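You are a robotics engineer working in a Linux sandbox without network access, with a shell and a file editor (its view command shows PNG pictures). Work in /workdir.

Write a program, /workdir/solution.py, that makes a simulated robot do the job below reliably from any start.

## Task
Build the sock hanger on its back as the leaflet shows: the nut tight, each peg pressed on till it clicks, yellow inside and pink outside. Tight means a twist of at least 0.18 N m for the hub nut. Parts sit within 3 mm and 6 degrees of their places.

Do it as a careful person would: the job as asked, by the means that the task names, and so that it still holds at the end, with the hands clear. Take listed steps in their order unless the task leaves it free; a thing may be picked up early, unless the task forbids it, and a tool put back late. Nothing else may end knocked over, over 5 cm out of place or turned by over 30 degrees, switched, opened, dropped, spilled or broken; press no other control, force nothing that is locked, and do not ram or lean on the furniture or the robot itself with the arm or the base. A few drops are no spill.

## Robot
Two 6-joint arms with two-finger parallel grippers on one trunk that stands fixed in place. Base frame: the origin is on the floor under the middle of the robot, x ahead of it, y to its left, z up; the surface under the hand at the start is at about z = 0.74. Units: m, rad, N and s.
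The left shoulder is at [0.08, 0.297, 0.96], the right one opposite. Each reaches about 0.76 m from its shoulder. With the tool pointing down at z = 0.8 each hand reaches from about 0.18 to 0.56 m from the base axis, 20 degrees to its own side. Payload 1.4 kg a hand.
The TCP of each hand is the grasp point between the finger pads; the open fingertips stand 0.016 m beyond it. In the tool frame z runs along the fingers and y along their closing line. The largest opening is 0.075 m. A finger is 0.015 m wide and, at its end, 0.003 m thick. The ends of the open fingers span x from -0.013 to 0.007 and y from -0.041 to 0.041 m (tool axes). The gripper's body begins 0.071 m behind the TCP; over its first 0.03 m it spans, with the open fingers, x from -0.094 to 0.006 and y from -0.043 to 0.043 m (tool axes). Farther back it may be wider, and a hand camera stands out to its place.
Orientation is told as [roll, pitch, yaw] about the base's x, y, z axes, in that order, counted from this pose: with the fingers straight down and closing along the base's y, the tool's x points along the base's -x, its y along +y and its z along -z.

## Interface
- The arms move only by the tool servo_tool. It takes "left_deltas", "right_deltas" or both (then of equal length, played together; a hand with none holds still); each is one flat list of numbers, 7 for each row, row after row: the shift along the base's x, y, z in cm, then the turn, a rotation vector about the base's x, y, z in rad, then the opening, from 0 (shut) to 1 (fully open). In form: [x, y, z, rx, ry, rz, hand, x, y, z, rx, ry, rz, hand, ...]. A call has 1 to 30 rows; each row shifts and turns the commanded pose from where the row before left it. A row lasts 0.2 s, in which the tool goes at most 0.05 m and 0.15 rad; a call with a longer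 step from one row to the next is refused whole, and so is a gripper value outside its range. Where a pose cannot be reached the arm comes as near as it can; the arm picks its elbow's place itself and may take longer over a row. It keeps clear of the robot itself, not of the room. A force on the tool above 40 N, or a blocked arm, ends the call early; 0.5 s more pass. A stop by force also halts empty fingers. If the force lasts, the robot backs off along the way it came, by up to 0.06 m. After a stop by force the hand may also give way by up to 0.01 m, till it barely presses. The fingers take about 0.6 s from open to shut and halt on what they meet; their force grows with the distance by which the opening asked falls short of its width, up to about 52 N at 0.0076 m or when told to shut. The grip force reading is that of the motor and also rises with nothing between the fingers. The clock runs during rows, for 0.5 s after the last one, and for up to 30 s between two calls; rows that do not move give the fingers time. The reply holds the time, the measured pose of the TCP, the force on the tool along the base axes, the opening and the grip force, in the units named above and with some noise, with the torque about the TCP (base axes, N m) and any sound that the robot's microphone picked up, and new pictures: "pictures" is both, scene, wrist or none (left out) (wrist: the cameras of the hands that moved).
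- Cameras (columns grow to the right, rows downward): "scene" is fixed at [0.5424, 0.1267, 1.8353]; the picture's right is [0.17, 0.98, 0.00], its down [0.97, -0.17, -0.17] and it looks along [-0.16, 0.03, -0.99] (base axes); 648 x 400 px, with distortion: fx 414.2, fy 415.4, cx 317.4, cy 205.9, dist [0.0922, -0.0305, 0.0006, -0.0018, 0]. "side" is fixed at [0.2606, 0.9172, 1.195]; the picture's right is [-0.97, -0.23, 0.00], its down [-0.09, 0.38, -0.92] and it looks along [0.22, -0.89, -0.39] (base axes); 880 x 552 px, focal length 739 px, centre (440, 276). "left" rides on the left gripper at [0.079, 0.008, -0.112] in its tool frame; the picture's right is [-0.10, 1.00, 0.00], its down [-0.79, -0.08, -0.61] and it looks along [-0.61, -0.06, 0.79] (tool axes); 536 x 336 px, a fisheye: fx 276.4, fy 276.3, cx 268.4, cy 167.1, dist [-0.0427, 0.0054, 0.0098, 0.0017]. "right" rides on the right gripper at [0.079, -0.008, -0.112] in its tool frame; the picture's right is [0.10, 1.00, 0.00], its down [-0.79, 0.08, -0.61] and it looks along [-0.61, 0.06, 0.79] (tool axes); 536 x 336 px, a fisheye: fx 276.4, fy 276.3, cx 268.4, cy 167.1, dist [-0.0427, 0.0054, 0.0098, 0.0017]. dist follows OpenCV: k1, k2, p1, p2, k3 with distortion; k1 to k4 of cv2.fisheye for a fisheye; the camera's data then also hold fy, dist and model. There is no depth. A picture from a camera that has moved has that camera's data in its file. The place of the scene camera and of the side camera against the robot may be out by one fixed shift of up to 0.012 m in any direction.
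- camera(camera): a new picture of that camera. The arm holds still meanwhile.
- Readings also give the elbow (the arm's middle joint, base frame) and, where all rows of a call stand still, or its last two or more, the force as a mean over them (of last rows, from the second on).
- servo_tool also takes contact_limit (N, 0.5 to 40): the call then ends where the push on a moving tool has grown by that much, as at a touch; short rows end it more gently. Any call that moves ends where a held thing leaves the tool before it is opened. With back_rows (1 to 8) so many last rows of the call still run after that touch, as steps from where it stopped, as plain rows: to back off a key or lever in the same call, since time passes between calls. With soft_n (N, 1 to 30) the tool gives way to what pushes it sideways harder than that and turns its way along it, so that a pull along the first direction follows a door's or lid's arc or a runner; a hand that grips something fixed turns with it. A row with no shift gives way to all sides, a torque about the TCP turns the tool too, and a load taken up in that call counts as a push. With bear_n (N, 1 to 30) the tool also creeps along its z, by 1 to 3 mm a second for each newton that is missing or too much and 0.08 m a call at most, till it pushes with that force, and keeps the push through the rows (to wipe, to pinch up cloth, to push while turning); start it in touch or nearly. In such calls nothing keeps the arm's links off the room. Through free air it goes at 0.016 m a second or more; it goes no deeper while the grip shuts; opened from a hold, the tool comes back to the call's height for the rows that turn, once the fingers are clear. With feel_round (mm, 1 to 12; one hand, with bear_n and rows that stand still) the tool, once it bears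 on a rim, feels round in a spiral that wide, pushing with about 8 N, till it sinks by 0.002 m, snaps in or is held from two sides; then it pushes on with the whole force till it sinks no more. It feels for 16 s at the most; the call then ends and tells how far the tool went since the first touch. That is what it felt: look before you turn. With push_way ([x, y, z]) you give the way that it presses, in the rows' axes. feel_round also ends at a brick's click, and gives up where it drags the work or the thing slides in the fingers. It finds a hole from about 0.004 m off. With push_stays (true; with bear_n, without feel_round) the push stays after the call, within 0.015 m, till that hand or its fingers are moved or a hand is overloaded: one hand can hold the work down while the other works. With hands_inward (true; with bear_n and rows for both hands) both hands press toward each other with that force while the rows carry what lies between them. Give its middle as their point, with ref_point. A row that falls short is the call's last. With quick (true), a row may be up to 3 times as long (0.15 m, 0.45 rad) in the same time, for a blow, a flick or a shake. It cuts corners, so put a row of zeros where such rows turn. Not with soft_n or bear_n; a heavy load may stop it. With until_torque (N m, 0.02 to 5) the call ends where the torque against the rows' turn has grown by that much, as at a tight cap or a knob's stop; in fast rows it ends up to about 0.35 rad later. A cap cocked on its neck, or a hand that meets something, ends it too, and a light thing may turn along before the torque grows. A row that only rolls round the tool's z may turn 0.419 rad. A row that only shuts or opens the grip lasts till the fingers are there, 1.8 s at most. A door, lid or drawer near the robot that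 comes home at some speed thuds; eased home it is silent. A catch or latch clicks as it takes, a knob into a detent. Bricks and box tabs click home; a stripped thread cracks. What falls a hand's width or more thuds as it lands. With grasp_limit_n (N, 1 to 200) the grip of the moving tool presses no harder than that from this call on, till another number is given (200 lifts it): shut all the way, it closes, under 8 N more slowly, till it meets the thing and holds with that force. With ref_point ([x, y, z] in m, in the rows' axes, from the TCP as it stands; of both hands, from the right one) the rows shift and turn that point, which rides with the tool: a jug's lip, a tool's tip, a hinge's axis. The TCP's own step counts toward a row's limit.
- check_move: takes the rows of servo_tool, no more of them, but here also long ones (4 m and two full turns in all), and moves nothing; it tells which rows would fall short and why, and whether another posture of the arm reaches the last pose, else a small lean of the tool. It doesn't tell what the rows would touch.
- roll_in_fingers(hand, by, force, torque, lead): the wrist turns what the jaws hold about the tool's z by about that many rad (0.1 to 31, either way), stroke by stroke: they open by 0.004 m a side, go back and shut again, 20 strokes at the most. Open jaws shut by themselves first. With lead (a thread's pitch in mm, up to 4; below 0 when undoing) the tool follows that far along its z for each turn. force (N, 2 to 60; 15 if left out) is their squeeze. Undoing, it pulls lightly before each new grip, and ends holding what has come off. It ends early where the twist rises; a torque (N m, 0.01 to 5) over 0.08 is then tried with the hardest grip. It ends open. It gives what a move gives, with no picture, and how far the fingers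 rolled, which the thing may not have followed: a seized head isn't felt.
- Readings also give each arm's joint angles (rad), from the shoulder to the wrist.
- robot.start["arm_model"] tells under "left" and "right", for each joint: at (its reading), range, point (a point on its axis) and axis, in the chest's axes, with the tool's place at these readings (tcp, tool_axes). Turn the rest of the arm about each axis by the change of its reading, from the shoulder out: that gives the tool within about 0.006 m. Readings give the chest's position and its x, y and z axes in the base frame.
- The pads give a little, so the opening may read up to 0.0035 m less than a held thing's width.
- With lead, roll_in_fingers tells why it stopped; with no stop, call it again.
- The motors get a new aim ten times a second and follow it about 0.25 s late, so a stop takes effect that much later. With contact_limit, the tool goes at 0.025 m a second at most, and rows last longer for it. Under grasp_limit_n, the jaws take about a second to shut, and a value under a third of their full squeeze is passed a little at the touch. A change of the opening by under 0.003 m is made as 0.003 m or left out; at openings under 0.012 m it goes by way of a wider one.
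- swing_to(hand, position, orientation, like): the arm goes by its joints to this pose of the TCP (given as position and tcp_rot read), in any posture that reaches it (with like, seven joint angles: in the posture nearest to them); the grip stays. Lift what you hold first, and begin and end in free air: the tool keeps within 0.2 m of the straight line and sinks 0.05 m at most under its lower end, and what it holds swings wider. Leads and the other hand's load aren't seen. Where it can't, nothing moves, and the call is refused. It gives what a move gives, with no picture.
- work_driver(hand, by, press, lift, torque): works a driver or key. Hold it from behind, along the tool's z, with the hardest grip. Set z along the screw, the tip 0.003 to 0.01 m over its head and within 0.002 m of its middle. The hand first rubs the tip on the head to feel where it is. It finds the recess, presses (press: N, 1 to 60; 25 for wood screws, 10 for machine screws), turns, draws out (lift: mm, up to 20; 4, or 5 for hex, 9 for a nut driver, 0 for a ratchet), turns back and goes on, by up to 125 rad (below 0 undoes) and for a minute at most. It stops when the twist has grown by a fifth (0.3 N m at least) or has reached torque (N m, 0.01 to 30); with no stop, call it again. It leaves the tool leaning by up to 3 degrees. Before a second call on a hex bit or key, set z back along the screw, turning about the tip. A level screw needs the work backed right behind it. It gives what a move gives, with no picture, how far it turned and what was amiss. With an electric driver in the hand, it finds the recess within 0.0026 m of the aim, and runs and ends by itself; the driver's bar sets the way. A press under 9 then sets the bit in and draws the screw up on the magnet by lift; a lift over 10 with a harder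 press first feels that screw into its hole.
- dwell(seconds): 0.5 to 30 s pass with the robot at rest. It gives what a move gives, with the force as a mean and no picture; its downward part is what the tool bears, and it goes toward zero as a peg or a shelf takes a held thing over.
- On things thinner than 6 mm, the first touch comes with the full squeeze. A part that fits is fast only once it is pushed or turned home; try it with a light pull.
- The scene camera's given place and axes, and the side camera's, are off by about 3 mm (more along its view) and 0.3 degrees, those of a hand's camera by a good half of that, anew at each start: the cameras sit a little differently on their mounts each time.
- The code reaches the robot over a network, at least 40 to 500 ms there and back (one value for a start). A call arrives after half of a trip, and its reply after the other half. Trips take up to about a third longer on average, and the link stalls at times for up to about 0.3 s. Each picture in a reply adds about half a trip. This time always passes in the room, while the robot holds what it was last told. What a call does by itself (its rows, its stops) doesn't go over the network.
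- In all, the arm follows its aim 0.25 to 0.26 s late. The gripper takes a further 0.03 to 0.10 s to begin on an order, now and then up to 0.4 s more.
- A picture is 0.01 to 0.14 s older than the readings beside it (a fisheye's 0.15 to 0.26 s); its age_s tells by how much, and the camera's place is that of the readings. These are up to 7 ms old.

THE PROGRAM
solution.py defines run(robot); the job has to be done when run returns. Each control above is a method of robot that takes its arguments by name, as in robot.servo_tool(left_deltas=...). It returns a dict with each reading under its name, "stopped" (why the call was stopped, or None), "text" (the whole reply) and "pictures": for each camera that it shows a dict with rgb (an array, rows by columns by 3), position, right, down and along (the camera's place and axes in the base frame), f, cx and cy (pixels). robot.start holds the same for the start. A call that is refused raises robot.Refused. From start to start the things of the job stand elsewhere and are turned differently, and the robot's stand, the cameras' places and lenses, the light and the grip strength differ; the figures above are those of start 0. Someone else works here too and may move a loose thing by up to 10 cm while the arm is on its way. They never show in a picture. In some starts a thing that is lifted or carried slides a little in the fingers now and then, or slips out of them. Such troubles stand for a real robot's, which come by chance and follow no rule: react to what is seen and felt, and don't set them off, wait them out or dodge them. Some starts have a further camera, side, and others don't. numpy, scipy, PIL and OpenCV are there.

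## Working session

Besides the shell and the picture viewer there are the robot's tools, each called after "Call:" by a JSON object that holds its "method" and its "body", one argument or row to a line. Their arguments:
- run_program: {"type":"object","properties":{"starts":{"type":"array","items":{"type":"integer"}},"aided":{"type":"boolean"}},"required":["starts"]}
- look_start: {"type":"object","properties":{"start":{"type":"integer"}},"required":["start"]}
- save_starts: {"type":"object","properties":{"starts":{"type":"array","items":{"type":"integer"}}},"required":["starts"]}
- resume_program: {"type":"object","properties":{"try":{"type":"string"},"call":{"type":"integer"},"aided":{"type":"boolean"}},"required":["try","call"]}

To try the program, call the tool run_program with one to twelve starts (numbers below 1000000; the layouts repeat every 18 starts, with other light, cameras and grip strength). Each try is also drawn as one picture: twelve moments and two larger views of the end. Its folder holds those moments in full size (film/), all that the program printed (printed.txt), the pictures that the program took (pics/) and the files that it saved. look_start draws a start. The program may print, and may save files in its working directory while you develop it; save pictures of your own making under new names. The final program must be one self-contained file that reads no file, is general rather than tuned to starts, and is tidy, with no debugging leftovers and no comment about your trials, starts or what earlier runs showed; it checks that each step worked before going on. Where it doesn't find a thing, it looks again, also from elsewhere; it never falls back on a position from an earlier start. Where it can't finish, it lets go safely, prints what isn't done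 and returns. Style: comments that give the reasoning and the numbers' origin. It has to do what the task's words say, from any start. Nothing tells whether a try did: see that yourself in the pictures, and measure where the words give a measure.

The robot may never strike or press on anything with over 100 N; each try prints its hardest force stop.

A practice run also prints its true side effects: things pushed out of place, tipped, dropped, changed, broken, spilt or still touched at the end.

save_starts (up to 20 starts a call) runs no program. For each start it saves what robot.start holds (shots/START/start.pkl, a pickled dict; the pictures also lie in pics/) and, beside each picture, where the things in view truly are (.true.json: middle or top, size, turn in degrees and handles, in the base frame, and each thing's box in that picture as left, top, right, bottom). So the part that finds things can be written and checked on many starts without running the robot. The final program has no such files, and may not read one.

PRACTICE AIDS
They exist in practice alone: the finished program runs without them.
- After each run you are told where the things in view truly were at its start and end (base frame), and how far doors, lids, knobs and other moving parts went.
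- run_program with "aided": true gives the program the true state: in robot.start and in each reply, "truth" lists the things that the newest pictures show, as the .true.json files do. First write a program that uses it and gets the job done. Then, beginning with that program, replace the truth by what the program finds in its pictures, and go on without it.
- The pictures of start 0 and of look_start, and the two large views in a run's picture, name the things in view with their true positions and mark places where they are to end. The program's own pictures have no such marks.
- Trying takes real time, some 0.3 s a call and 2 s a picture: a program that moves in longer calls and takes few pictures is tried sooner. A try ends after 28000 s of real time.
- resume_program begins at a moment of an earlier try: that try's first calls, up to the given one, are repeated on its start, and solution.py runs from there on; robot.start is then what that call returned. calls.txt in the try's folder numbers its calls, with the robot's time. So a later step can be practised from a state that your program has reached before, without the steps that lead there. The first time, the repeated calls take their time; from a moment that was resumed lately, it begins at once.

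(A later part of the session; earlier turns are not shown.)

Call:
{"method": "run_program", "body": {
  "starts": [156,157,158,159,160,161,162,163,164,165,166,167]
}}

```text
start 156: the program ran to its end; ended at 1470 s after 821 calls; force stops 0; side effects: none; picture: runs/036_start156/film.png
truly, at the start (base frame, m): hanger hub middle [0.504, 0.146, 0.766], turned -170.0 degrees; hanger arm middle [0.424, 0.275, 0.759], turned 0.0 degrees; hanger arm middle [0.424, 0.225, 0.759], turned 0.0 degrees; hanger arm middle [0.33, 0.124, 0.759], turned 27.0 degrees; hanger arm middle [0.427, -0.177, 0.759], turned -22.0 degrees; hanger hook middle [0.555, -0.195, 0.755], turned -90.0 degrees; clamp disc middle [0.555, 0.265, 0.753], turned -90.0 degrees; hub nut middle [0.49, 0.469, 0.75], turned 93.0 degrees; yellow hanger peg middle [0.42, 0.335, 0.78], turned -90.0 degrees; yellow hanger peg middle [0.48, 0.395, 0.78], turned -90.0 degrees; yellow hanger peg middle [0.42, -0.235, 0.78], turned -90.0 degrees; yellow hanger peg middle [0.48, -0.295, 0.78], turned -90.0 degrees; pink hanger peg middle [0.48, 0.335, 0.78], turned -90.0 degrees; pink hanger peg middle [0.42, 0.395, 0.78], turned -90.0 degrees; pink hanger peg middle [0.48, -0.235, 0.78], turned -90.0 degrees; pink hanger peg middle [0.42, -0.295, 0.78], turned -90.0 degrees
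truly, at the end (base frame, m): hanger hub middle [0.445, -0.029, 0.767], turned 90.0 degrees; hanger arm middle [0.508, -0.095, 0.759], turned -46.0 degrees; hanger arm middle [0.382, 0.036, 0.759], turned 133.0 degrees; hanger arm middle [0.38, -0.093, 0.759], turned -136.0 degrees; hanger arm middle [0.51, 0.035, 0.759], turned 45.0 degrees; hanger hook middle [0.373, -0.029, 0.755], turned -180.0 degrees; clamp disc middle [0.445, -0.029, 0.769], turned 128.0 degrees; hub nut middle [0.445, -0.029, 0.783], turned 167.0 degrees; yellow hanger peg middle [0.512, 0.038, 0.797], turned 45.0 degrees; yellow hanger peg middle [0.511, -0.097, 0.796], turned 134.0 degrees; yellow hanger peg middle [0.379, 0.039, 0.796], turned 134.0 degrees; yellow hanger peg middle [0.377, -0.095, 0.797], turned -136.0 degrees; pink hanger peg middle [0.55, -0.138, 0.797], turned 135.0 degrees; pink hanger peg middle [0.552, 0.078, 0.797], turned 44.0 degrees; pink hanger peg middle [0.337, -0.135, 0.797], turned -136.0 degrees; pink hanger peg middle [0.341, 0.08, 0.796], turned 133.0 degrees
The sock hanger is built.

start 157: the program ran to its end; ended at 1178 s after 687 calls; force stops 0; side effects: none; picture: runs/036_start157/film.png
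truly, at the start (base frame, m): hanger hub middle [0.377, -0.159, 0.766], turned -108.0 degrees; hanger arm middle [0.227, 0.133, 0.759], turned -160.0 degrees; hanger arm middle [0.324, 0.075, 0.759], turned 0.0 degrees; hanger arm middle [0.291, -0.34, 0.759], turned -168.0 degrees; hanger arm middle [0.235, -0.124, 0.759], turned 166.0 degrees; hanger hook middle [0.455, -0.345, 0.755], turned -90.0 degrees; clamp disc middle [0.455, 0.115, 0.753], turned -90.0 degrees; hub nut middle [0.48, 0.298, 0.754], turned 81.0 degrees; yellow hanger peg middle [0.32, 0.185, 0.78], turned -90.0 degrees; yellow hanger peg middle [0.38, 0.245, 0.78], turned -90.0 degrees; yellow hanger peg middle [0.32, -0.385, 0.78], turned -90.0 degrees; yellow hanger peg middle [0.38, -0.445, 0.78], turned -90.0 degrees; pink hanger peg middle [0.38, 0.185, 0.78], turned -90.0 degrees; pink hanger peg middle [0.32, 0.245, 0.78], turned -90.0 degrees; pink hanger peg middle [0.38, -0.385, 0.78], turned -90.0 degrees; pink hanger peg middle [0.32, -0.445, 0.78], turned -90.0 degrees
truly, at the end (base frame, m): hanger hub middle [0.351, -0.079, 0.767], turned -4.0 degrees; hanger arm middle [0.42, -0.019, 0.759], turned 40.0 degrees; hanger arm middle [0.411, -0.147, 0.759], turned -49.0 degrees; hanger arm middle [0.283, -0.14, 0.759], turned -137.0 degrees; hanger arm middle [0.29, -0.011, 0.759], turned 133.0 degrees; hanger hook middle [0.355, -0.007, 0.755], turned 87.0 degrees; clamp disc middle [0.351, -0.079, 0.769], turned -111.0 degrees; hub nut middle [0.351, -0.079, 0.783], turned 107.0 degrees; yellow hanger peg middle [0.287, -0.009, 0.797], turned -47.0 degrees; yellow hanger peg middle [0.423, -0.017, 0.797], turned -140.0 degrees; yellow hanger peg middle [0.414, -0.15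, 0.796], turned -48.0 degrees; yellow hanger peg middle [0.281, -0.142, 0.797], turned 43.0 degrees; pink hanger peg middle [0.466, 0.019, 0.797], turned -139.0 degrees; pink hanger peg middle [0.249, 0.032, 0.796], turned -47.0 degrees; pink hanger peg middle [0.24, -0.18, 0.797], turned -137.0 degrees; pink hanger peg middle [0.451, -0.192, 0.796], turned -49.0 degrees
Trying again, since the hanger is not clearly seen.
The sock hanger is built.

start 158: the program ran to its end; ended at 1469 s after 775 calls; force stops 0; side effects: none; picture: runs/036_start158/film.png
truly, at the start (base frame, m): hanger hub middle [0.369, -0.054, 0.766], turned -176.0 degrees; hanger arm middle [0.374, 0.175, 0.759], turned 0.0 degrees; hanger arm middle [0.374, 0.125, 0.759], turned 0.0 degrees; hanger arm middle [0.452, -0.2, 0.759], turned 19.0 degrees; hanger arm middle [0.347, -0.279, 0.759], turned -4.0 degrees; hanger hook middle [0.505, -0.295, 0.755], turned -90.0 degrees; clamp disc middle [0.505, 0.165, 0.753], turned -90.0 degrees; hub nut middle [0.515, 0.252, 0.754], turned -170.0 degrees; yellow hanger peg middle [0.37, 0.235, 0.78], turned -90.0 degrees; yellow hanger peg middle [0.43, 0.295, 0.78], turned -90.0 degrees; yellow hanger peg middle [0.37, -0.335, 0.78], turned -90.0 degrees; yellow hanger peg middle [0.43, -0.395, 0.78], turned -90.0 degrees; pink hanger peg middle [0.43, 0.235, 0.78], turned -90.0 degrees; pink hanger peg middle [0.37, 0.295, 0.78], turned -90.0 degrees; pink hanger peg middle [0.43, -0.335, 0.78], turned -90.0 degrees; pink hanger peg middle [0.37, -0.395, 0.78], turned -90.0 degrees
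truly, at the end (base frame, m): hanger hub middle [0.394, -0.035, 0.767], turned 6.0 degrees; hanger arm middle [0.451, 0.036, 0.759], turned 51.0 degrees; hanger arm middle [0.337, -0.106, 0.759], turned -128.0 degrees; hanger arm middle [0.322, 0.022, 0.759], turned 142.0 degrees; hanger arm middle [0.465, -0.091, 0.759], turned -38.0 degrees; hanger hook middle [0.385, 0.036, 0.755], turned 97.0 degrees; clamp disc middle [0.394, -0.036, 0.769], turned -34.0 degrees; hub nut middle [0.394, -0.035, 0.783], turned 105.0 degrees; yellow hanger peg middle [0.319, 0.024, 0.796], turned 142.0 degrees; yellow hanger peg middle [0.454, 0.038, 0.797], turned -129.0 degrees; yellow hanger peg middle [0.468, -0.094, 0.796], turned -38.0 degrees; yellow hanger peg middle [0.335, -0.109, 0.797], turned 52.0 degrees; pink hanger peg middle [0.489, 0.082, 0.797], turned -128.0 degrees; pink hanger peg middle [0.275, 0.059, 0.796], turned 142.0 degrees; pink hanger peg middle [0.512, -0.129, 0.796], turned -38.0 degrees; pink hanger peg middle [0.3, -0.153, 0.797], turned 52.0 degrees
The sock hanger is built.

start 159: the program ran to its end; ended at 1642 s after 982 calls; force stops 0; side effects: none; picture: runs/036_start159/film.png
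truly, at the start (base frame, m): hanger hub middle [0.378, 0.023, 0.766], turned -179.0 degrees; hanger arm middle [0.374, 0.275, 0.759], turned 0.0 degrees; hanger arm middle [0.374, 0.225, 0.759], turned 0.0 degrees; hanger arm middle [0.27, 0.006, 0.758], turned 124.0 degrees; hanger arm middle [0.301, -0.159, 0.759], turned 177.0 degrees; hanger hook middle [0.505, -0.195, 0.755], turned -90.0 degrees; clamp disc middle [0.507, 0.29, 0.753], turned 97.0 degrees; hub nut middle [0.307, 0.423, 0.754], turned -54.0 degrees; yellow hanger peg middle [0.37, 0.335, 0.78], turned -90.0 degrees; yellow hanger peg middle [0.43, 0.395, 0.78], turned -90.0 degrees; yellow hanger peg middle [0.37, -0.235, 0.78], turned -90.0 degrees; yellow hanger peg middle [0.43, -0.295, 0.78], turned -90.0 degrees; pink hanger peg middle [0.43, 0.335, 0.78], turned -90.0 degrees; pink hanger peg middle [0.37, 0.395, 0.78], turned -90.0 degrees; pink hanger peg middle [0.43, -0.235, 0.78], turned -90.0 degrees; pink hanger peg middle [0.37, -0.295, 0.78], turned -90.0 degrees
truly, at the end (base frame, m): hanger hub middle [0.397, -0.012, 0.767], turned -90.0 degrees; hanger arm middle [0.333, 0.053, 0.759], turned 134.0 degrees; hanger arm middle [0.461, -0.077, 0.759], turned -45.0 degrees; hanger arm middle [0.333, -0.077, 0.759], turned -134.0 degrees; hanger arm middle [0.462, 0.052, 0.759], turned 44.0 degrees; hanger hook middle [0.469, -0.01, 0.755], turned 3.0 degrees; clamp disc middle [0.398, -0.013, 0.769], turned -86.0 degrees; hub nut middle [0.397, -0.012, 0.783], turned 77.0 degrees; yellow hanger peg middle [0.464, -0.08, 0.797], turned 135.0 degrees; yellow hanger peg middle [0.465, 0.054, 0.797], turned 44.0 degrees; yellow hanger peg middle [0.331, 0.055, 0.797], turned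 135.0 degrees; yellow hanger peg middle [0.331, -0.08, 0.797], turned -134.0 degrees; pink hanger peg middle [0.504, -0.119, 0.797], turned 137.0 degrees; pink hanger peg middle [0.505, 0.093, 0.797], turned 44.0 degrees; pink hanger peg middle [0.292, -0.12, 0.797], turned -134.0 degrees; pink hanger peg middle [0.291, 0.095, 0.797], turned 135.0 degrees
The sock hanger is built.

start 160: the program ran to its end; ended at 1574 s after 947 calls; force stops 0; side effects: none; picture: runs/036_start160/film.png
truly, at the start (base frame, m): hanger hub middle [0.248, 0.007, 0.766], turned 154.0 degrees; hanger arm middle [0.311, 0.273, 0.759], turned 0.0 degrees; hanger arm middle [0.311, 0.223, 0.759], turned 0.0 degrees; hanger arm middle [0.233, 0.119, 0.759], turned -28.0 degrees; hanger arm middle [0.308, -0.177, 0.759], turned 0.0 degrees; hanger hook middle [0.439, -0.198, 0.755], turned -90.0 degrees; clamp disc middle [0.442, 0.262, 0.753], turned -90.0 degrees; hub nut middle [0.446, 0.399, 0.754], turned -111.0 degrees; yellow hanger peg middle [0.307, 0.333, 0.78], turned -90.0 degrees; yellow hanger peg middle [0.368, 0.392, 0.78], turned -90.0 degrees; yellow hanger peg middle [0.304, -0.237, 0.78], turned -90.0 degrees; yellow hanger peg middle [0.363, -0.298, 0.78], turned -90.0 degrees; pink hanger peg middle [0.367, 0.332, 0.78], turned -90.0 degrees; pink hanger peg middle [0.308, 0.393, 0.78], turned -90.0 degrees; pink hanger peg middle [0.364, -0.238, 0.78], turned -90.0 degrees; pink hanger peg middle [0.303, -0.297, 0.78], turned -90.0 degrees
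truly, at the end (base frame, m): hanger hub middle [0.334, 0.009, 0.767], turned 179.0 degrees; hanger arm middle [0.398, -0.056, 0.759], turned -45.0 degrees; hanger arm middle [0.27, 0.074, 0.759], turned 134.0 degrees; hanger arm middle [0.269, -0.056, 0.759], turned -135.0 degrees; hanger arm middle [0.399, 0.072, 0.759], turned 44.0 degrees; hanger hook middle [0.333, -0.063, 0.755], turned -91.0 degrees; clamp disc middle [0.334, 0.008, 0.769], turned 138.0 degrees; hub nut middle [0.334, 0.009, 0.783], turned -18.0 degrees; yellow hanger peg middle [0.402, 0.075, 0.797], turned 44.0 degrees; yellow hanger peg middle [0.401, -0.059, 0.796], turned 135.0 degrees; yellow hanger peg middle [0.268, 0.076, 0.796], turned 134.0 degrees; yellow hanger peg middle [0.266, -0.059, 0.797], turned -135.0 degrees; pink hanger peg middle [0.441, -0.098, 0.796], turned 136.0 degrees; pink hanger peg middle [0.442, 0.114, 0.797], turned -135.0 degrees; pink hanger peg middle [0.229, 0.117, 0.797], turned 134.0 degrees; pink hanger peg middle [0.227, -0.098, 0.797], turned -135.0 degrees
Trying again, since the white arm does not go on.
The sock hanger is built.

start 161: the program ran to its end; ended at 1428 s after 825 calls; force stops 0; side effects: none; picture: runs/036_start161/film.png
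truly, at the start (base frame, m): hanger hub middle [0.467, -0.106, 0.766], turned 15.0 degrees; hanger arm middle [0.406, 0.172, 0.759], turned 1.0 degrees; hanger arm middle [0.407, 0.122, 0.759], turned 1.0 degrees; hanger arm middle [0.385, -0.186, 0.759], turned -4.0 degrees; hanger arm middle [0.342, -0.288, 0.759], turned -7.0 degrees; hanger hook middle [0.543, -0.296, 0.755], turned -89.0 degrees; clamp disc middle [0.537, 0.163, 0.753], turned -89.0 degrees; hub nut middle [0.512, 0.313, 0.754], turned -127.0 degrees; yellow hanger peg middle [0.401, 0.232, 0.78], turned -89.0 degrees; yellow hanger peg middle [0.46, 0.292, 0.78], turned -89.0 degrees; yellow hanger peg middle [0.409, -0.338, 0.78], turned -89.0 degrees; yellow hanger peg middle [0.47, -0.398, 0.78], turned -89.0 degrees; pink hanger peg middle [0.461, 0.232, 0.78], turned -89.0 degrees; pink hanger peg middle [0.4, 0.292, 0.78], turned -89.0 degrees; pink hanger peg middle [0.469, -0.338, 0.78], turned -89.0 degrees; pink hanger peg middle [0.41, -0.398, 0.78], turned -89.0 degrees
truly, at the end (base frame, m): hanger hub middle [0.432, -0.034, 0.767], turned 91.0 degrees; hanger arm middle [0.497, -0.097, 0.759], turned -44.0 degrees; hanger arm middle [0.368, 0.031, 0.759], turned 135.0 degrees; hanger arm middle [0.369, -0.1, 0.759], turned -133.0 degrees; hanger arm middle [0.496, 0.031, 0.759], turned 45.0 degrees; hanger hook middle [0.361, -0.036, 0.755], turned -178.0 degrees; clamp disc middle [0.433, -0.033, 0.769], turned -30.0 degrees; hub nut middle [0.432, -0.034, 0.783], turned 160.0 degrees; yellow hanger peg middle [0.367, -0.103, 0.797], turned 47.0 degrees; yellow hanger peg middle [0.365, 0.033, 0.797], turned -45.0 degrees; yellow hanger peg middle [0.5, -0.1, 0.797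], turned -44.0 degrees; yellow hanger peg middle [0.499, 0.034, 0.797], turned 45.0 degrees; pink hanger peg middle [0.326, 0.073, 0.797], turned -45.0 degrees; pink hanger peg middle [0.329, -0.144, 0.797], turned 47.0 degrees; pink hanger peg middle [0.538, 0.073, 0.797], turned 44.0 degrees; pink hanger peg middle [0.54, -0.139, 0.797], turned 136.0 degrees
The sock hanger is built.

start 162: the program ran to its end; ended at 1615 s after 842 calls; force stops 0; side effects: none; picture: runs/036_start162/film.png
truly, at the start (base frame, m): hanger hub middle [0.435, 0.118, 0.766], turned -95.0 degrees; hanger arm middle [0.343, 0.228, 0.759], turned 167.0 degrees; hanger arm middle [0.424, 0.275, 0.759], turned 0.0 degrees; hanger arm middle [0.402, -0.036, 0.759], turned 103.0 degrees; hanger arm middle [0.424, -0.125, 0.759], turned 0.0 degrees; hanger hook middle [0.556, -0.16, 0.755], turned 73.0 degrees; clamp disc middle [0.647, 0.386, 0.746], turned -11.0 degrees; hub nut middle [0.544, 0.386, 0.754], turned -84.0 degrees; yellow hanger peg middle [0.42, 0.385, 0.78], turned -90.0 degrees; yellow hanger peg middle [0.48, 0.445, 0.78], turned -90.0 degrees; yellow hanger peg middle [0.42, -0.185, 0.78], turned -90.0 degrees; yellow hanger peg middle [0.48, -0.245, 0.78], turned -90.0 degrees; pink hanger peg middle [0.48, 0.385, 0.78], turned -90.0 degrees; pink hanger peg middle [0.42, 0.445, 0.78], turned -90.0 degrees; pink hanger peg middle [0.48, -0.185, 0.78], turned -90.0 degrees; pink hanger peg middle [0.42, -0.245, 0.78], turned -90.0 degrees
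truly, at the end (base frame, m): hanger hub middle [0.447, 0.021, 0.767], turned 90.0 degrees; hanger arm middle [0.511, 0.086, 0.759], turned 46.0 degrees; hanger arm middle [0.383, -0.044, 0.759], turned -134.0 degrees; hanger arm middle [0.511, -0.044, 0.759], turned -45.0 degrees; hanger arm middle [0.382, 0.085, 0.759], turned 135.0 degrees; hanger hook middle [0.375, 0.022, 0.755], turned 179.0 degrees; clamp disc middle [0.446, 0.021, 0.769], turned 108.0 degrees; hub nut middle [0.447, 0.021, 0.783], turned -68.0 degrees; yellow hanger peg middle [0.514, -0.046, 0.796], turned -45.0 degrees; yellow hanger peg middle [0.38, -0.047, 0.797], turned 46.0 degrees; yellow hanger peg middle [0.513, 0.089, 0.797], turned 46.0 degrees; yellow hanger peg middle [0.38, 0.088, 0.796], turned 135.0 degrees; pink hanger peg middle [0.554, -0.086, 0.797], turned 136.0 degrees; pink hanger peg middle [0.553, 0.129, 0.797], turned 45.0 degrees; pink hanger peg middle [0.341, -0.087, 0.797], turned -134.0 degrees; pink hanger peg middle [0.34, 0.127, 0.796], turned 135.0 degrees
The sock hanger is built.

start 163: the program ran to its end; ended at 1408 s after 818 calls; force stops 0; side effects: none; picture: runs/036_start163/film.png
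truly, at the start (base frame, m): hanger hub middle [0.356, -0.074, 0.766], turned -155.0 degrees; hanger arm middle [0.424, 0.125, 0.759], turned 0.0 degrees; hanger arm middle [0.424, 0.075, 0.759], turned 0.0 degrees; hanger arm middle [0.374, -0.231, 0.759], turned -13.0 degrees; hanger arm middle [0.379, -0.289, 0.759], turned -176.0 degrees; hanger hook middle [0.543, -0.258, 0.755], turned -40.0 degrees; clamp disc middle [0.555, 0.115, 0.753], turned -90.0 degrees; hub nut middle [0.528, 0.308, 0.754], turned -123.0 degrees; yellow hanger peg middle [0.42, 0.185, 0.78], turned -90.0 degrees; yellow hanger peg middle [0.48, 0.245, 0.78], turned -90.0 degrees; yellow hanger peg middle [0.42, -0.385, 0.78], turned -90.0 degrees; yellow hanger peg middle [0.48, -0.445, 0.78], turned -90.0 degrees; pink hanger peg middle [0.48, 0.185, 0.78], turned -90.0 degrees; pink hanger peg middle [0.42, 0.245, 0.78], turned -90.0 degrees; pink hanger peg middle [0.48, -0.385, 0.78], turned -90.0 degrees; pink hanger peg middle [0.42, -0.445, 0.78], turned -90.0 degrees
truly, at the end (base frame, m): hanger hub middle [0.447, -0.081, 0.767], turned 180.0 degrees; hanger arm middle [0.382, -0.144, 0.759], turned -136.0 degrees; hanger arm middle [0.383, -0.016, 0.759], turned 135.0 degrees; hanger arm middle [0.512, -0.145, 0.759], turned -45.0 degrees; hanger arm middle [0.512, -0.017, 0.759], turned 44.0 degrees; hanger hook middle [0.447, -0.152, 0.755], turned -90.0 degrees; clamp disc middle [0.447, -0.08, 0.769], turned 39.0 degrees; hub nut middle [0.447, -0.08, 0.783], turned 122.0 degrees; yellow hanger peg middle [0.515, -0.148, 0.796], turned 135.0 degrees; yellow hanger peg middle [0.38, -0.147, 0.797], turned 43.0 degrees; yellow hanger peg middle [0.515, -0.014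, 0.797], turned 44.0 degrees; yellow hanger peg middle [0.381, -0.013, 0.796], turned 134.0 degrees; pink hanger peg middle [0.341, 0.027, 0.796], turned -45.0 degrees; pink hanger peg middle [0.34, -0.186, 0.797], turned 44.0 degrees; pink hanger peg middle [0.556, 0.024, 0.797], turned 43.0 degrees; pink hanger peg middle [0.554, -0.187, 0.797], turned -44.0 degrees
Trying again, since the white arm slipped out.
The sock hanger is built.

start 164: the program ran to its end; ended at 1254 s after 729 calls; force stops 0; side effects: none; picture: runs/036_start164/film.png
truly, at the start (base frame, m): hanger hub middle [0.495, -0.012, 0.766], turned 165.0 degrees; hanger arm middle [0.354, 0.235, 0.759], turned 6.0 degrees; hanger arm middle [0.374, 0.175, 0.759], turned 0.0 degrees; hanger arm middle [0.341, -0.163, 0.759], turned -22.0 degrees; hanger arm middle [0.374, -0.225, 0.759], turned 0.0 degrees; hanger hook middle [0.576, -0.265, 0.752], turned -171.0 degrees; clamp disc middle [0.588, 0.273, 0.75], turned 152.0 degrees; hub nut middle [0.533, 0.365, 0.754], turned 95.0 degrees; yellow hanger peg middle [0.37, 0.285, 0.78], turned -90.0 degrees; yellow hanger peg middle [0.43, 0.345, 0.78], turned -90.0 degrees; yellow hanger peg middle [0.37, -0.285, 0.78], turned -90.0 degrees; yellow hanger peg middle [0.43, -0.345, 0.78], turned -90.0 degrees; pink hanger peg middle [0.43, 0.285, 0.78], turned -90.0 degrees; pink hanger peg middle [0.37, 0.345, 0.78], turned -90.0 degrees; pink hanger peg middle [0.43, -0.285, 0.78], turned -90.0 degrees; pink hanger peg middle [0.37, -0.345, 0.78], turned -90.0 degrees
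truly, at the end (base frame, m): hanger hub middle [0.404, 0.015, 0.767], turned -180.0 degrees; hanger arm middle [0.339, -0.048, 0.759], turned -136.0 degrees; hanger arm middle [0.469, 0.08, 0.759], turned 44.0 degrees; hanger arm middle [0.339, 0.079, 0.759], turned 136.0 degrees; hanger arm middle [0.47, -0.048, 0.759], turned -43.0 degrees; hanger hook middle [0.404, -0.056, 0.755], turned -90.0 degrees; clamp disc middle [0.404, 0.015, 0.769], turned 39.0 degrees; hub nut middle [0.404, 0.015, 0.783], turned -64.0 degrees; yellow hanger peg middle [0.471, 0.082, 0.797], turned -135.0 degrees; yellow hanger peg middle [0.336, 0.082, 0.796], turned 135.0 degrees; yellow hanger peg middle [0.336, -0.051, 0.797], turned -135.0 degrees; yellow hanger peg middle [0.472, -0.05, 0.796], turned -43.0 degrees; pink hanger peg middle [0.511, 0.122, 0.797], turned -134.0 degrees; pink hanger peg middle [0.296, 0.121, 0.797], turned 136.0 degrees; pink hanger peg middle [0.513, -0.089, 0.796], turned -44.0 degrees; pink hanger peg middle [0.296, -0.09, 0.797], turned 44.0 degrees
The sock hanger is built.

start 165: the program ran to its end; ended at 1578 s after 768 calls; force stops 0; side effects: none; picture: runs/036_start165/film.png
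truly, at the start (base frame, m): hanger hub middle [0.256, 0.032, 0.766], turned 57.0 degrees; hanger arm middle [0.324, 0.225, 0.759], turned 0.0 degrees; hanger arm middle [0.324, 0.175, 0.759], turned 0.0 degrees; hanger arm middle [0.286, -0.169, 0.759], turned 26.0 degrees; hanger arm middle [0.324, -0.225, 0.759], turned 0.0 degrees; hanger hook middle [0.438, -0.159, 0.755], turned 17.0 degrees; clamp disc middle [0.455, 0.215, 0.753], turned -90.0 degrees; hub nut middle [0.31, 0.427, 0.747], turned -176.0 degrees; yellow hanger peg middle [0.32, 0.285, 0.78], turned -90.0 degrees; yellow hanger peg middle [0.38, 0.345, 0.78], turned -90.0 degrees; yellow hanger peg middle [0.32, -0.285, 0.78], turned -90.0 degrees; yellow hanger peg middle [0.38, -0.345, 0.78], turned -90.0 degrees; pink hanger peg middle [0.38, 0.285, 0.78], turned -90.0 degrees; pink hanger peg middle [0.32, 0.345, 0.78], turned -90.0 degrees; pink hanger peg middle [0.38, -0.285, 0.78], turned -90.0 degrees; pink hanger peg middle [0.32, -0.345, 0.78], turned -90.0 degrees
truly, at the end (base frame, m): hanger hub middle [0.341, 0.021, 0.767], turned -93.0 degrees; hanger arm middle [0.408, 0.083, 0.759], turned 43.0 degrees; hanger arm middle [0.273, -0.04, 0.759], turned -138.0 degrees; hanger arm middle [0.403, -0.046, 0.759], turned -47.0 degrees; hanger arm middle [0.28, 0.088, 0.759], turned 132.0 degrees; hanger hook middle [0.413, 0.018, 0.755], turned -2.0 degrees; clamp disc middle [0.341, 0.021, 0.769], turned 66.0 degrees; hub nut middle [0.341, 0.021, 0.783], turned -13.0 degrees; yellow hanger peg middle [0.411, 0.086, 0.797], turned -136.0 degrees; yellow hanger peg middle [0.277, 0.091, 0.797], turned 132.0 degrees; yellow hanger peg middle [0.406, -0.049, 0.797], turned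 -47.0 degrees; yellow hanger peg middle [0.271, -0.042, 0.797], turned 43.0 degrees; pink hanger peg middle [0.451, 0.124, 0.797], turned -136.0 degrees; pink hanger peg middle [0.24, 0.133, 0.796], turned 132.0 degrees; pink hanger peg middle [0.444, -0.09, 0.797], turned -47.0 degrees; pink hanger peg middle [0.229, -0.08, 0.797], turned 42.0 degrees
The sock hanger is built.

start 166: the program ran to its end; ended at 1922 s after 987 calls; force stops 0; side effects: none; picture: runs/036_start166/film.png
truly, at the start (base frame, m): hanger hub middle [0.564, -0.06, 0.766], turned -119.0 degrees; hanger arm middle [0.356, 0.156, 0.746], turned -85.0 degrees; hanger arm middle [0.474, 0.175, 0.759], turned 0.0 degrees; hanger arm middle [0.453, -0.2, 0.759], turned 10.0 degrees; hanger arm middle [0.551, -0.147, 0.759], turned -1.0 degrees; hanger hook middle [0.605, -0.245, 0.755], turned -90.0 degrees; clamp disc middle [0.687, 0.292, 0.75], turned 166.0 degrees; hub nut middle [0.465, 0.417, 0.751], turned 29.0 degrees; yellow hanger peg middle [0.47, 0.285, 0.78], turned -90.0 degrees; yellow hanger peg middle [0.53, 0.345, 0.78], turned -90.0 degrees; yellow hanger peg middle [0.47, -0.285, 0.78], turned -90.0 degrees; yellow hanger peg middle [0.53, -0.345, 0.78], turned -90.0 degrees; pink hanger peg middle [0.53, 0.285, 0.78], turned -90.0 degrees; pink hanger peg middle [0.47, 0.345, 0.78], turned -90.0 degrees; pink hanger peg middle [0.53, -0.285, 0.78], turned -90.0 degrees; pink hanger peg middle [0.47, -0.345, 0.78], turned -90.0 degrees
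truly, at the end (base frame, m): hanger hub middle [0.495, 0.103, 0.767], turned 0.0 degrees; hanger arm middle [0.56, 0.167, 0.759], turned 45.0 degrees; hanger arm middle [0.561, 0.039, 0.759], turned -44.0 degrees; hanger arm middle [0.431, 0.167, 0.759], turned 135.0 degrees; hanger arm middle [0.432, 0.038, 0.759], turned -135.0 degrees; hanger hook middle [0.496, 0.174, 0.755], turned 89.0 degrees; clamp disc middle [0.495, 0.102, 0.769], turned -178.0 degrees; hub nut middle [0.495, 0.103, 0.783], turned 164.0 degrees; yellow hanger peg middle [0.429, 0.035, 0.797], turned 45.0 degrees; yellow hanger peg middle [0.429, 0.17, 0.797], turned -45.0 degrees; yellow hanger peg middle [0.563, 0.037, 0.797], turned 136.0 degrees; yellow hanger peg middle [0.563, 0.169, 0.797], turned -135.0 degrees; pink hanger peg middle [0.389, 0.209, 0.797], turned -45.0 degrees; pink hanger peg middle [0.603, -0.002, 0.797], turned 136.0 degrees; pink hanger peg middle [0.39, -0.005, 0.797], turned 45.0 degrees; pink hanger peg middle [0.603, 0.209, 0.797], turned -135.0 degrees
Trying again, since the fingers shut to 0 mm on the white arm.
The sock hanger is built.

start 167: the program ran to its end; ended at 1524 s after 864 calls; force stops 0; side effects: none; picture: runs/036_start167/film.png
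truly, at the start (base frame, m): hanger hub middle [0.531, 0.088, 0.766], turned -89.0 degrees; hanger arm middle [0.389, 0.063, 0.759], turned -85.0 degrees; hanger arm middle [0.474, 0.175, 0.759], turned 0.0 degrees; hanger arm middle [0.549, -0.15, 0.759], turned 10.0 degrees; hanger arm middle [0.382, -0.197, 0.759], turned -86.0 degrees; hanger hook middle [0.605, -0.245, 0.755], turned -90.0 degrees; clamp disc middle [0.6, 0.204, 0.753], turned 5.0 degrees; hub nut middle [0.574, 0.372, 0.754], turned 72.0 degrees; yellow hanger peg middle [0.47, 0.285, 0.78], turned -90.0 degrees; yellow hanger peg middle [0.53, 0.345, 0.78], turned -90.0 degrees; yellow hanger peg middle [0.47, -0.285, 0.78], turned -90.0 degrees; yellow hanger peg middle [0.53, -0.345, 0.78], turned -90.0 degrees; pink hanger peg middle [0.53, 0.285, 0.78], turned -90.0 degrees; pink hanger peg middle [0.47, 0.345, 0.78], turned -90.0 degrees; pink hanger peg middle [0.53, -0.285, 0.78], turned -90.0 degrees; pink hanger peg middle [0.47, -0.345, 0.78], turned -90.0 degrees
truly, at the end (base frame, m): hanger hub middle [0.496, 0.1, 0.767], turned 90.0 degrees; hanger arm middle [0.561, 0.164, 0.759], turned 44.0 degrees; hanger arm middle [0.431, 0.036, 0.759], turned -135.0 degrees; hanger arm middle [0.56, 0.036, 0.759], turned -46.0 degrees; hanger arm middle [0.433, 0.166, 0.759], turned 134.0 degrees; hanger hook middle [0.425, 0.101, 0.755], turned 179.0 degrees; clamp disc middle [0.496, 0.101, 0.769], turned 165.0 degrees; hub nut middle [0.496, 0.1, 0.783], turned 104.0 degrees; yellow hanger peg middle [0.563, 0.033, 0.796], turned 134.0 degrees; yellow hanger peg middle [0.429, 0.034, 0.797], turned 45.0 degrees; yellow hanger peg middle [0.564, 0.167, 0.797], turned -136.0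 degrees; yellow hanger peg middle [0.43, 0.169, 0.796], turned -47.0 degrees; pink hanger peg middle [0.392, 0.209, 0.797], turned 133.0 degrees; pink hanger peg middle [0.605, 0.205, 0.797], turned -136.0 degrees; pink hanger peg middle [0.389, -0.006, 0.797], turned -135.0 degrees; pink hanger peg middle [0.601, -0.007, 0.797], turned 133.0 degrees
The sock hanger is built.
```

```bash
cd /workdir; ls; ls src dev; wc -l src/*; ls runs | tail -15; cat dev/build.py
```

```text
dev
pics
runs
shots
solution.py
src
start0
v
dev:
base0.py
build.py
calib0.py
calib1.py
calib2.py
calib3.py
cam.py
chaos.py
ed.py
errfit.py
errfit2.py
exp_fine.py
exp_survey.py
fake.py
hand1.py
kin.py
lib.py
main1.py
main2.py
main3.py
mc.py
mont.py
ortho.py
par.sh
parts.py
pegfit.py
rec.py
relief_show.py
sets.pkl
sets1.pkl
sets2.pkl
sets3.pkl
shp.py
t.py
t_arm.py
t_arms.py
t_calls.py
t_col.py
t_col2.py
t_flaw.py
t_frames.py
t_ov.py
t_peg.py
t_plan.py
t_regain.py
t_rel.py
t_resurvey.py
t_slide.py
t_stat.py
t_sup.py
t_survey.py
t_truth.py
t_v.py
tr.sh
tt.sh
z.py
z2.py

src:
a_geometry.py
b_models.py
c_vision.py
d_state.py
e_world.py
f_plan.py
g_skills.py
h_job.py
   167 src/a_geometry.py
   184 src/b_models.py
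   265 src/c_vision.py
   227 src/d_state.py
   441 src/e_world.py
   216 src/f_plan.py
   235 src/g_skills.py
   544 src/h_job.py
  2279 total
035_start153
035_start154
035_start155
036_start156
036_start157
036_start158
036_start159
036_start160
036_start161
036_start162
036_start163
036_start164
036_start165
036_start166
036_start167
"""build.py [extra files...]: joins src/*.py (and dev extras) into solution.py"""
import sys, glob
files = sorted(glob.glob('/workdir/src/[a-z]_*.py')) + sys.argv[1:]
open('/workdir/solution.py', 'w').write(''.join(open(f).read() for f in files))
```

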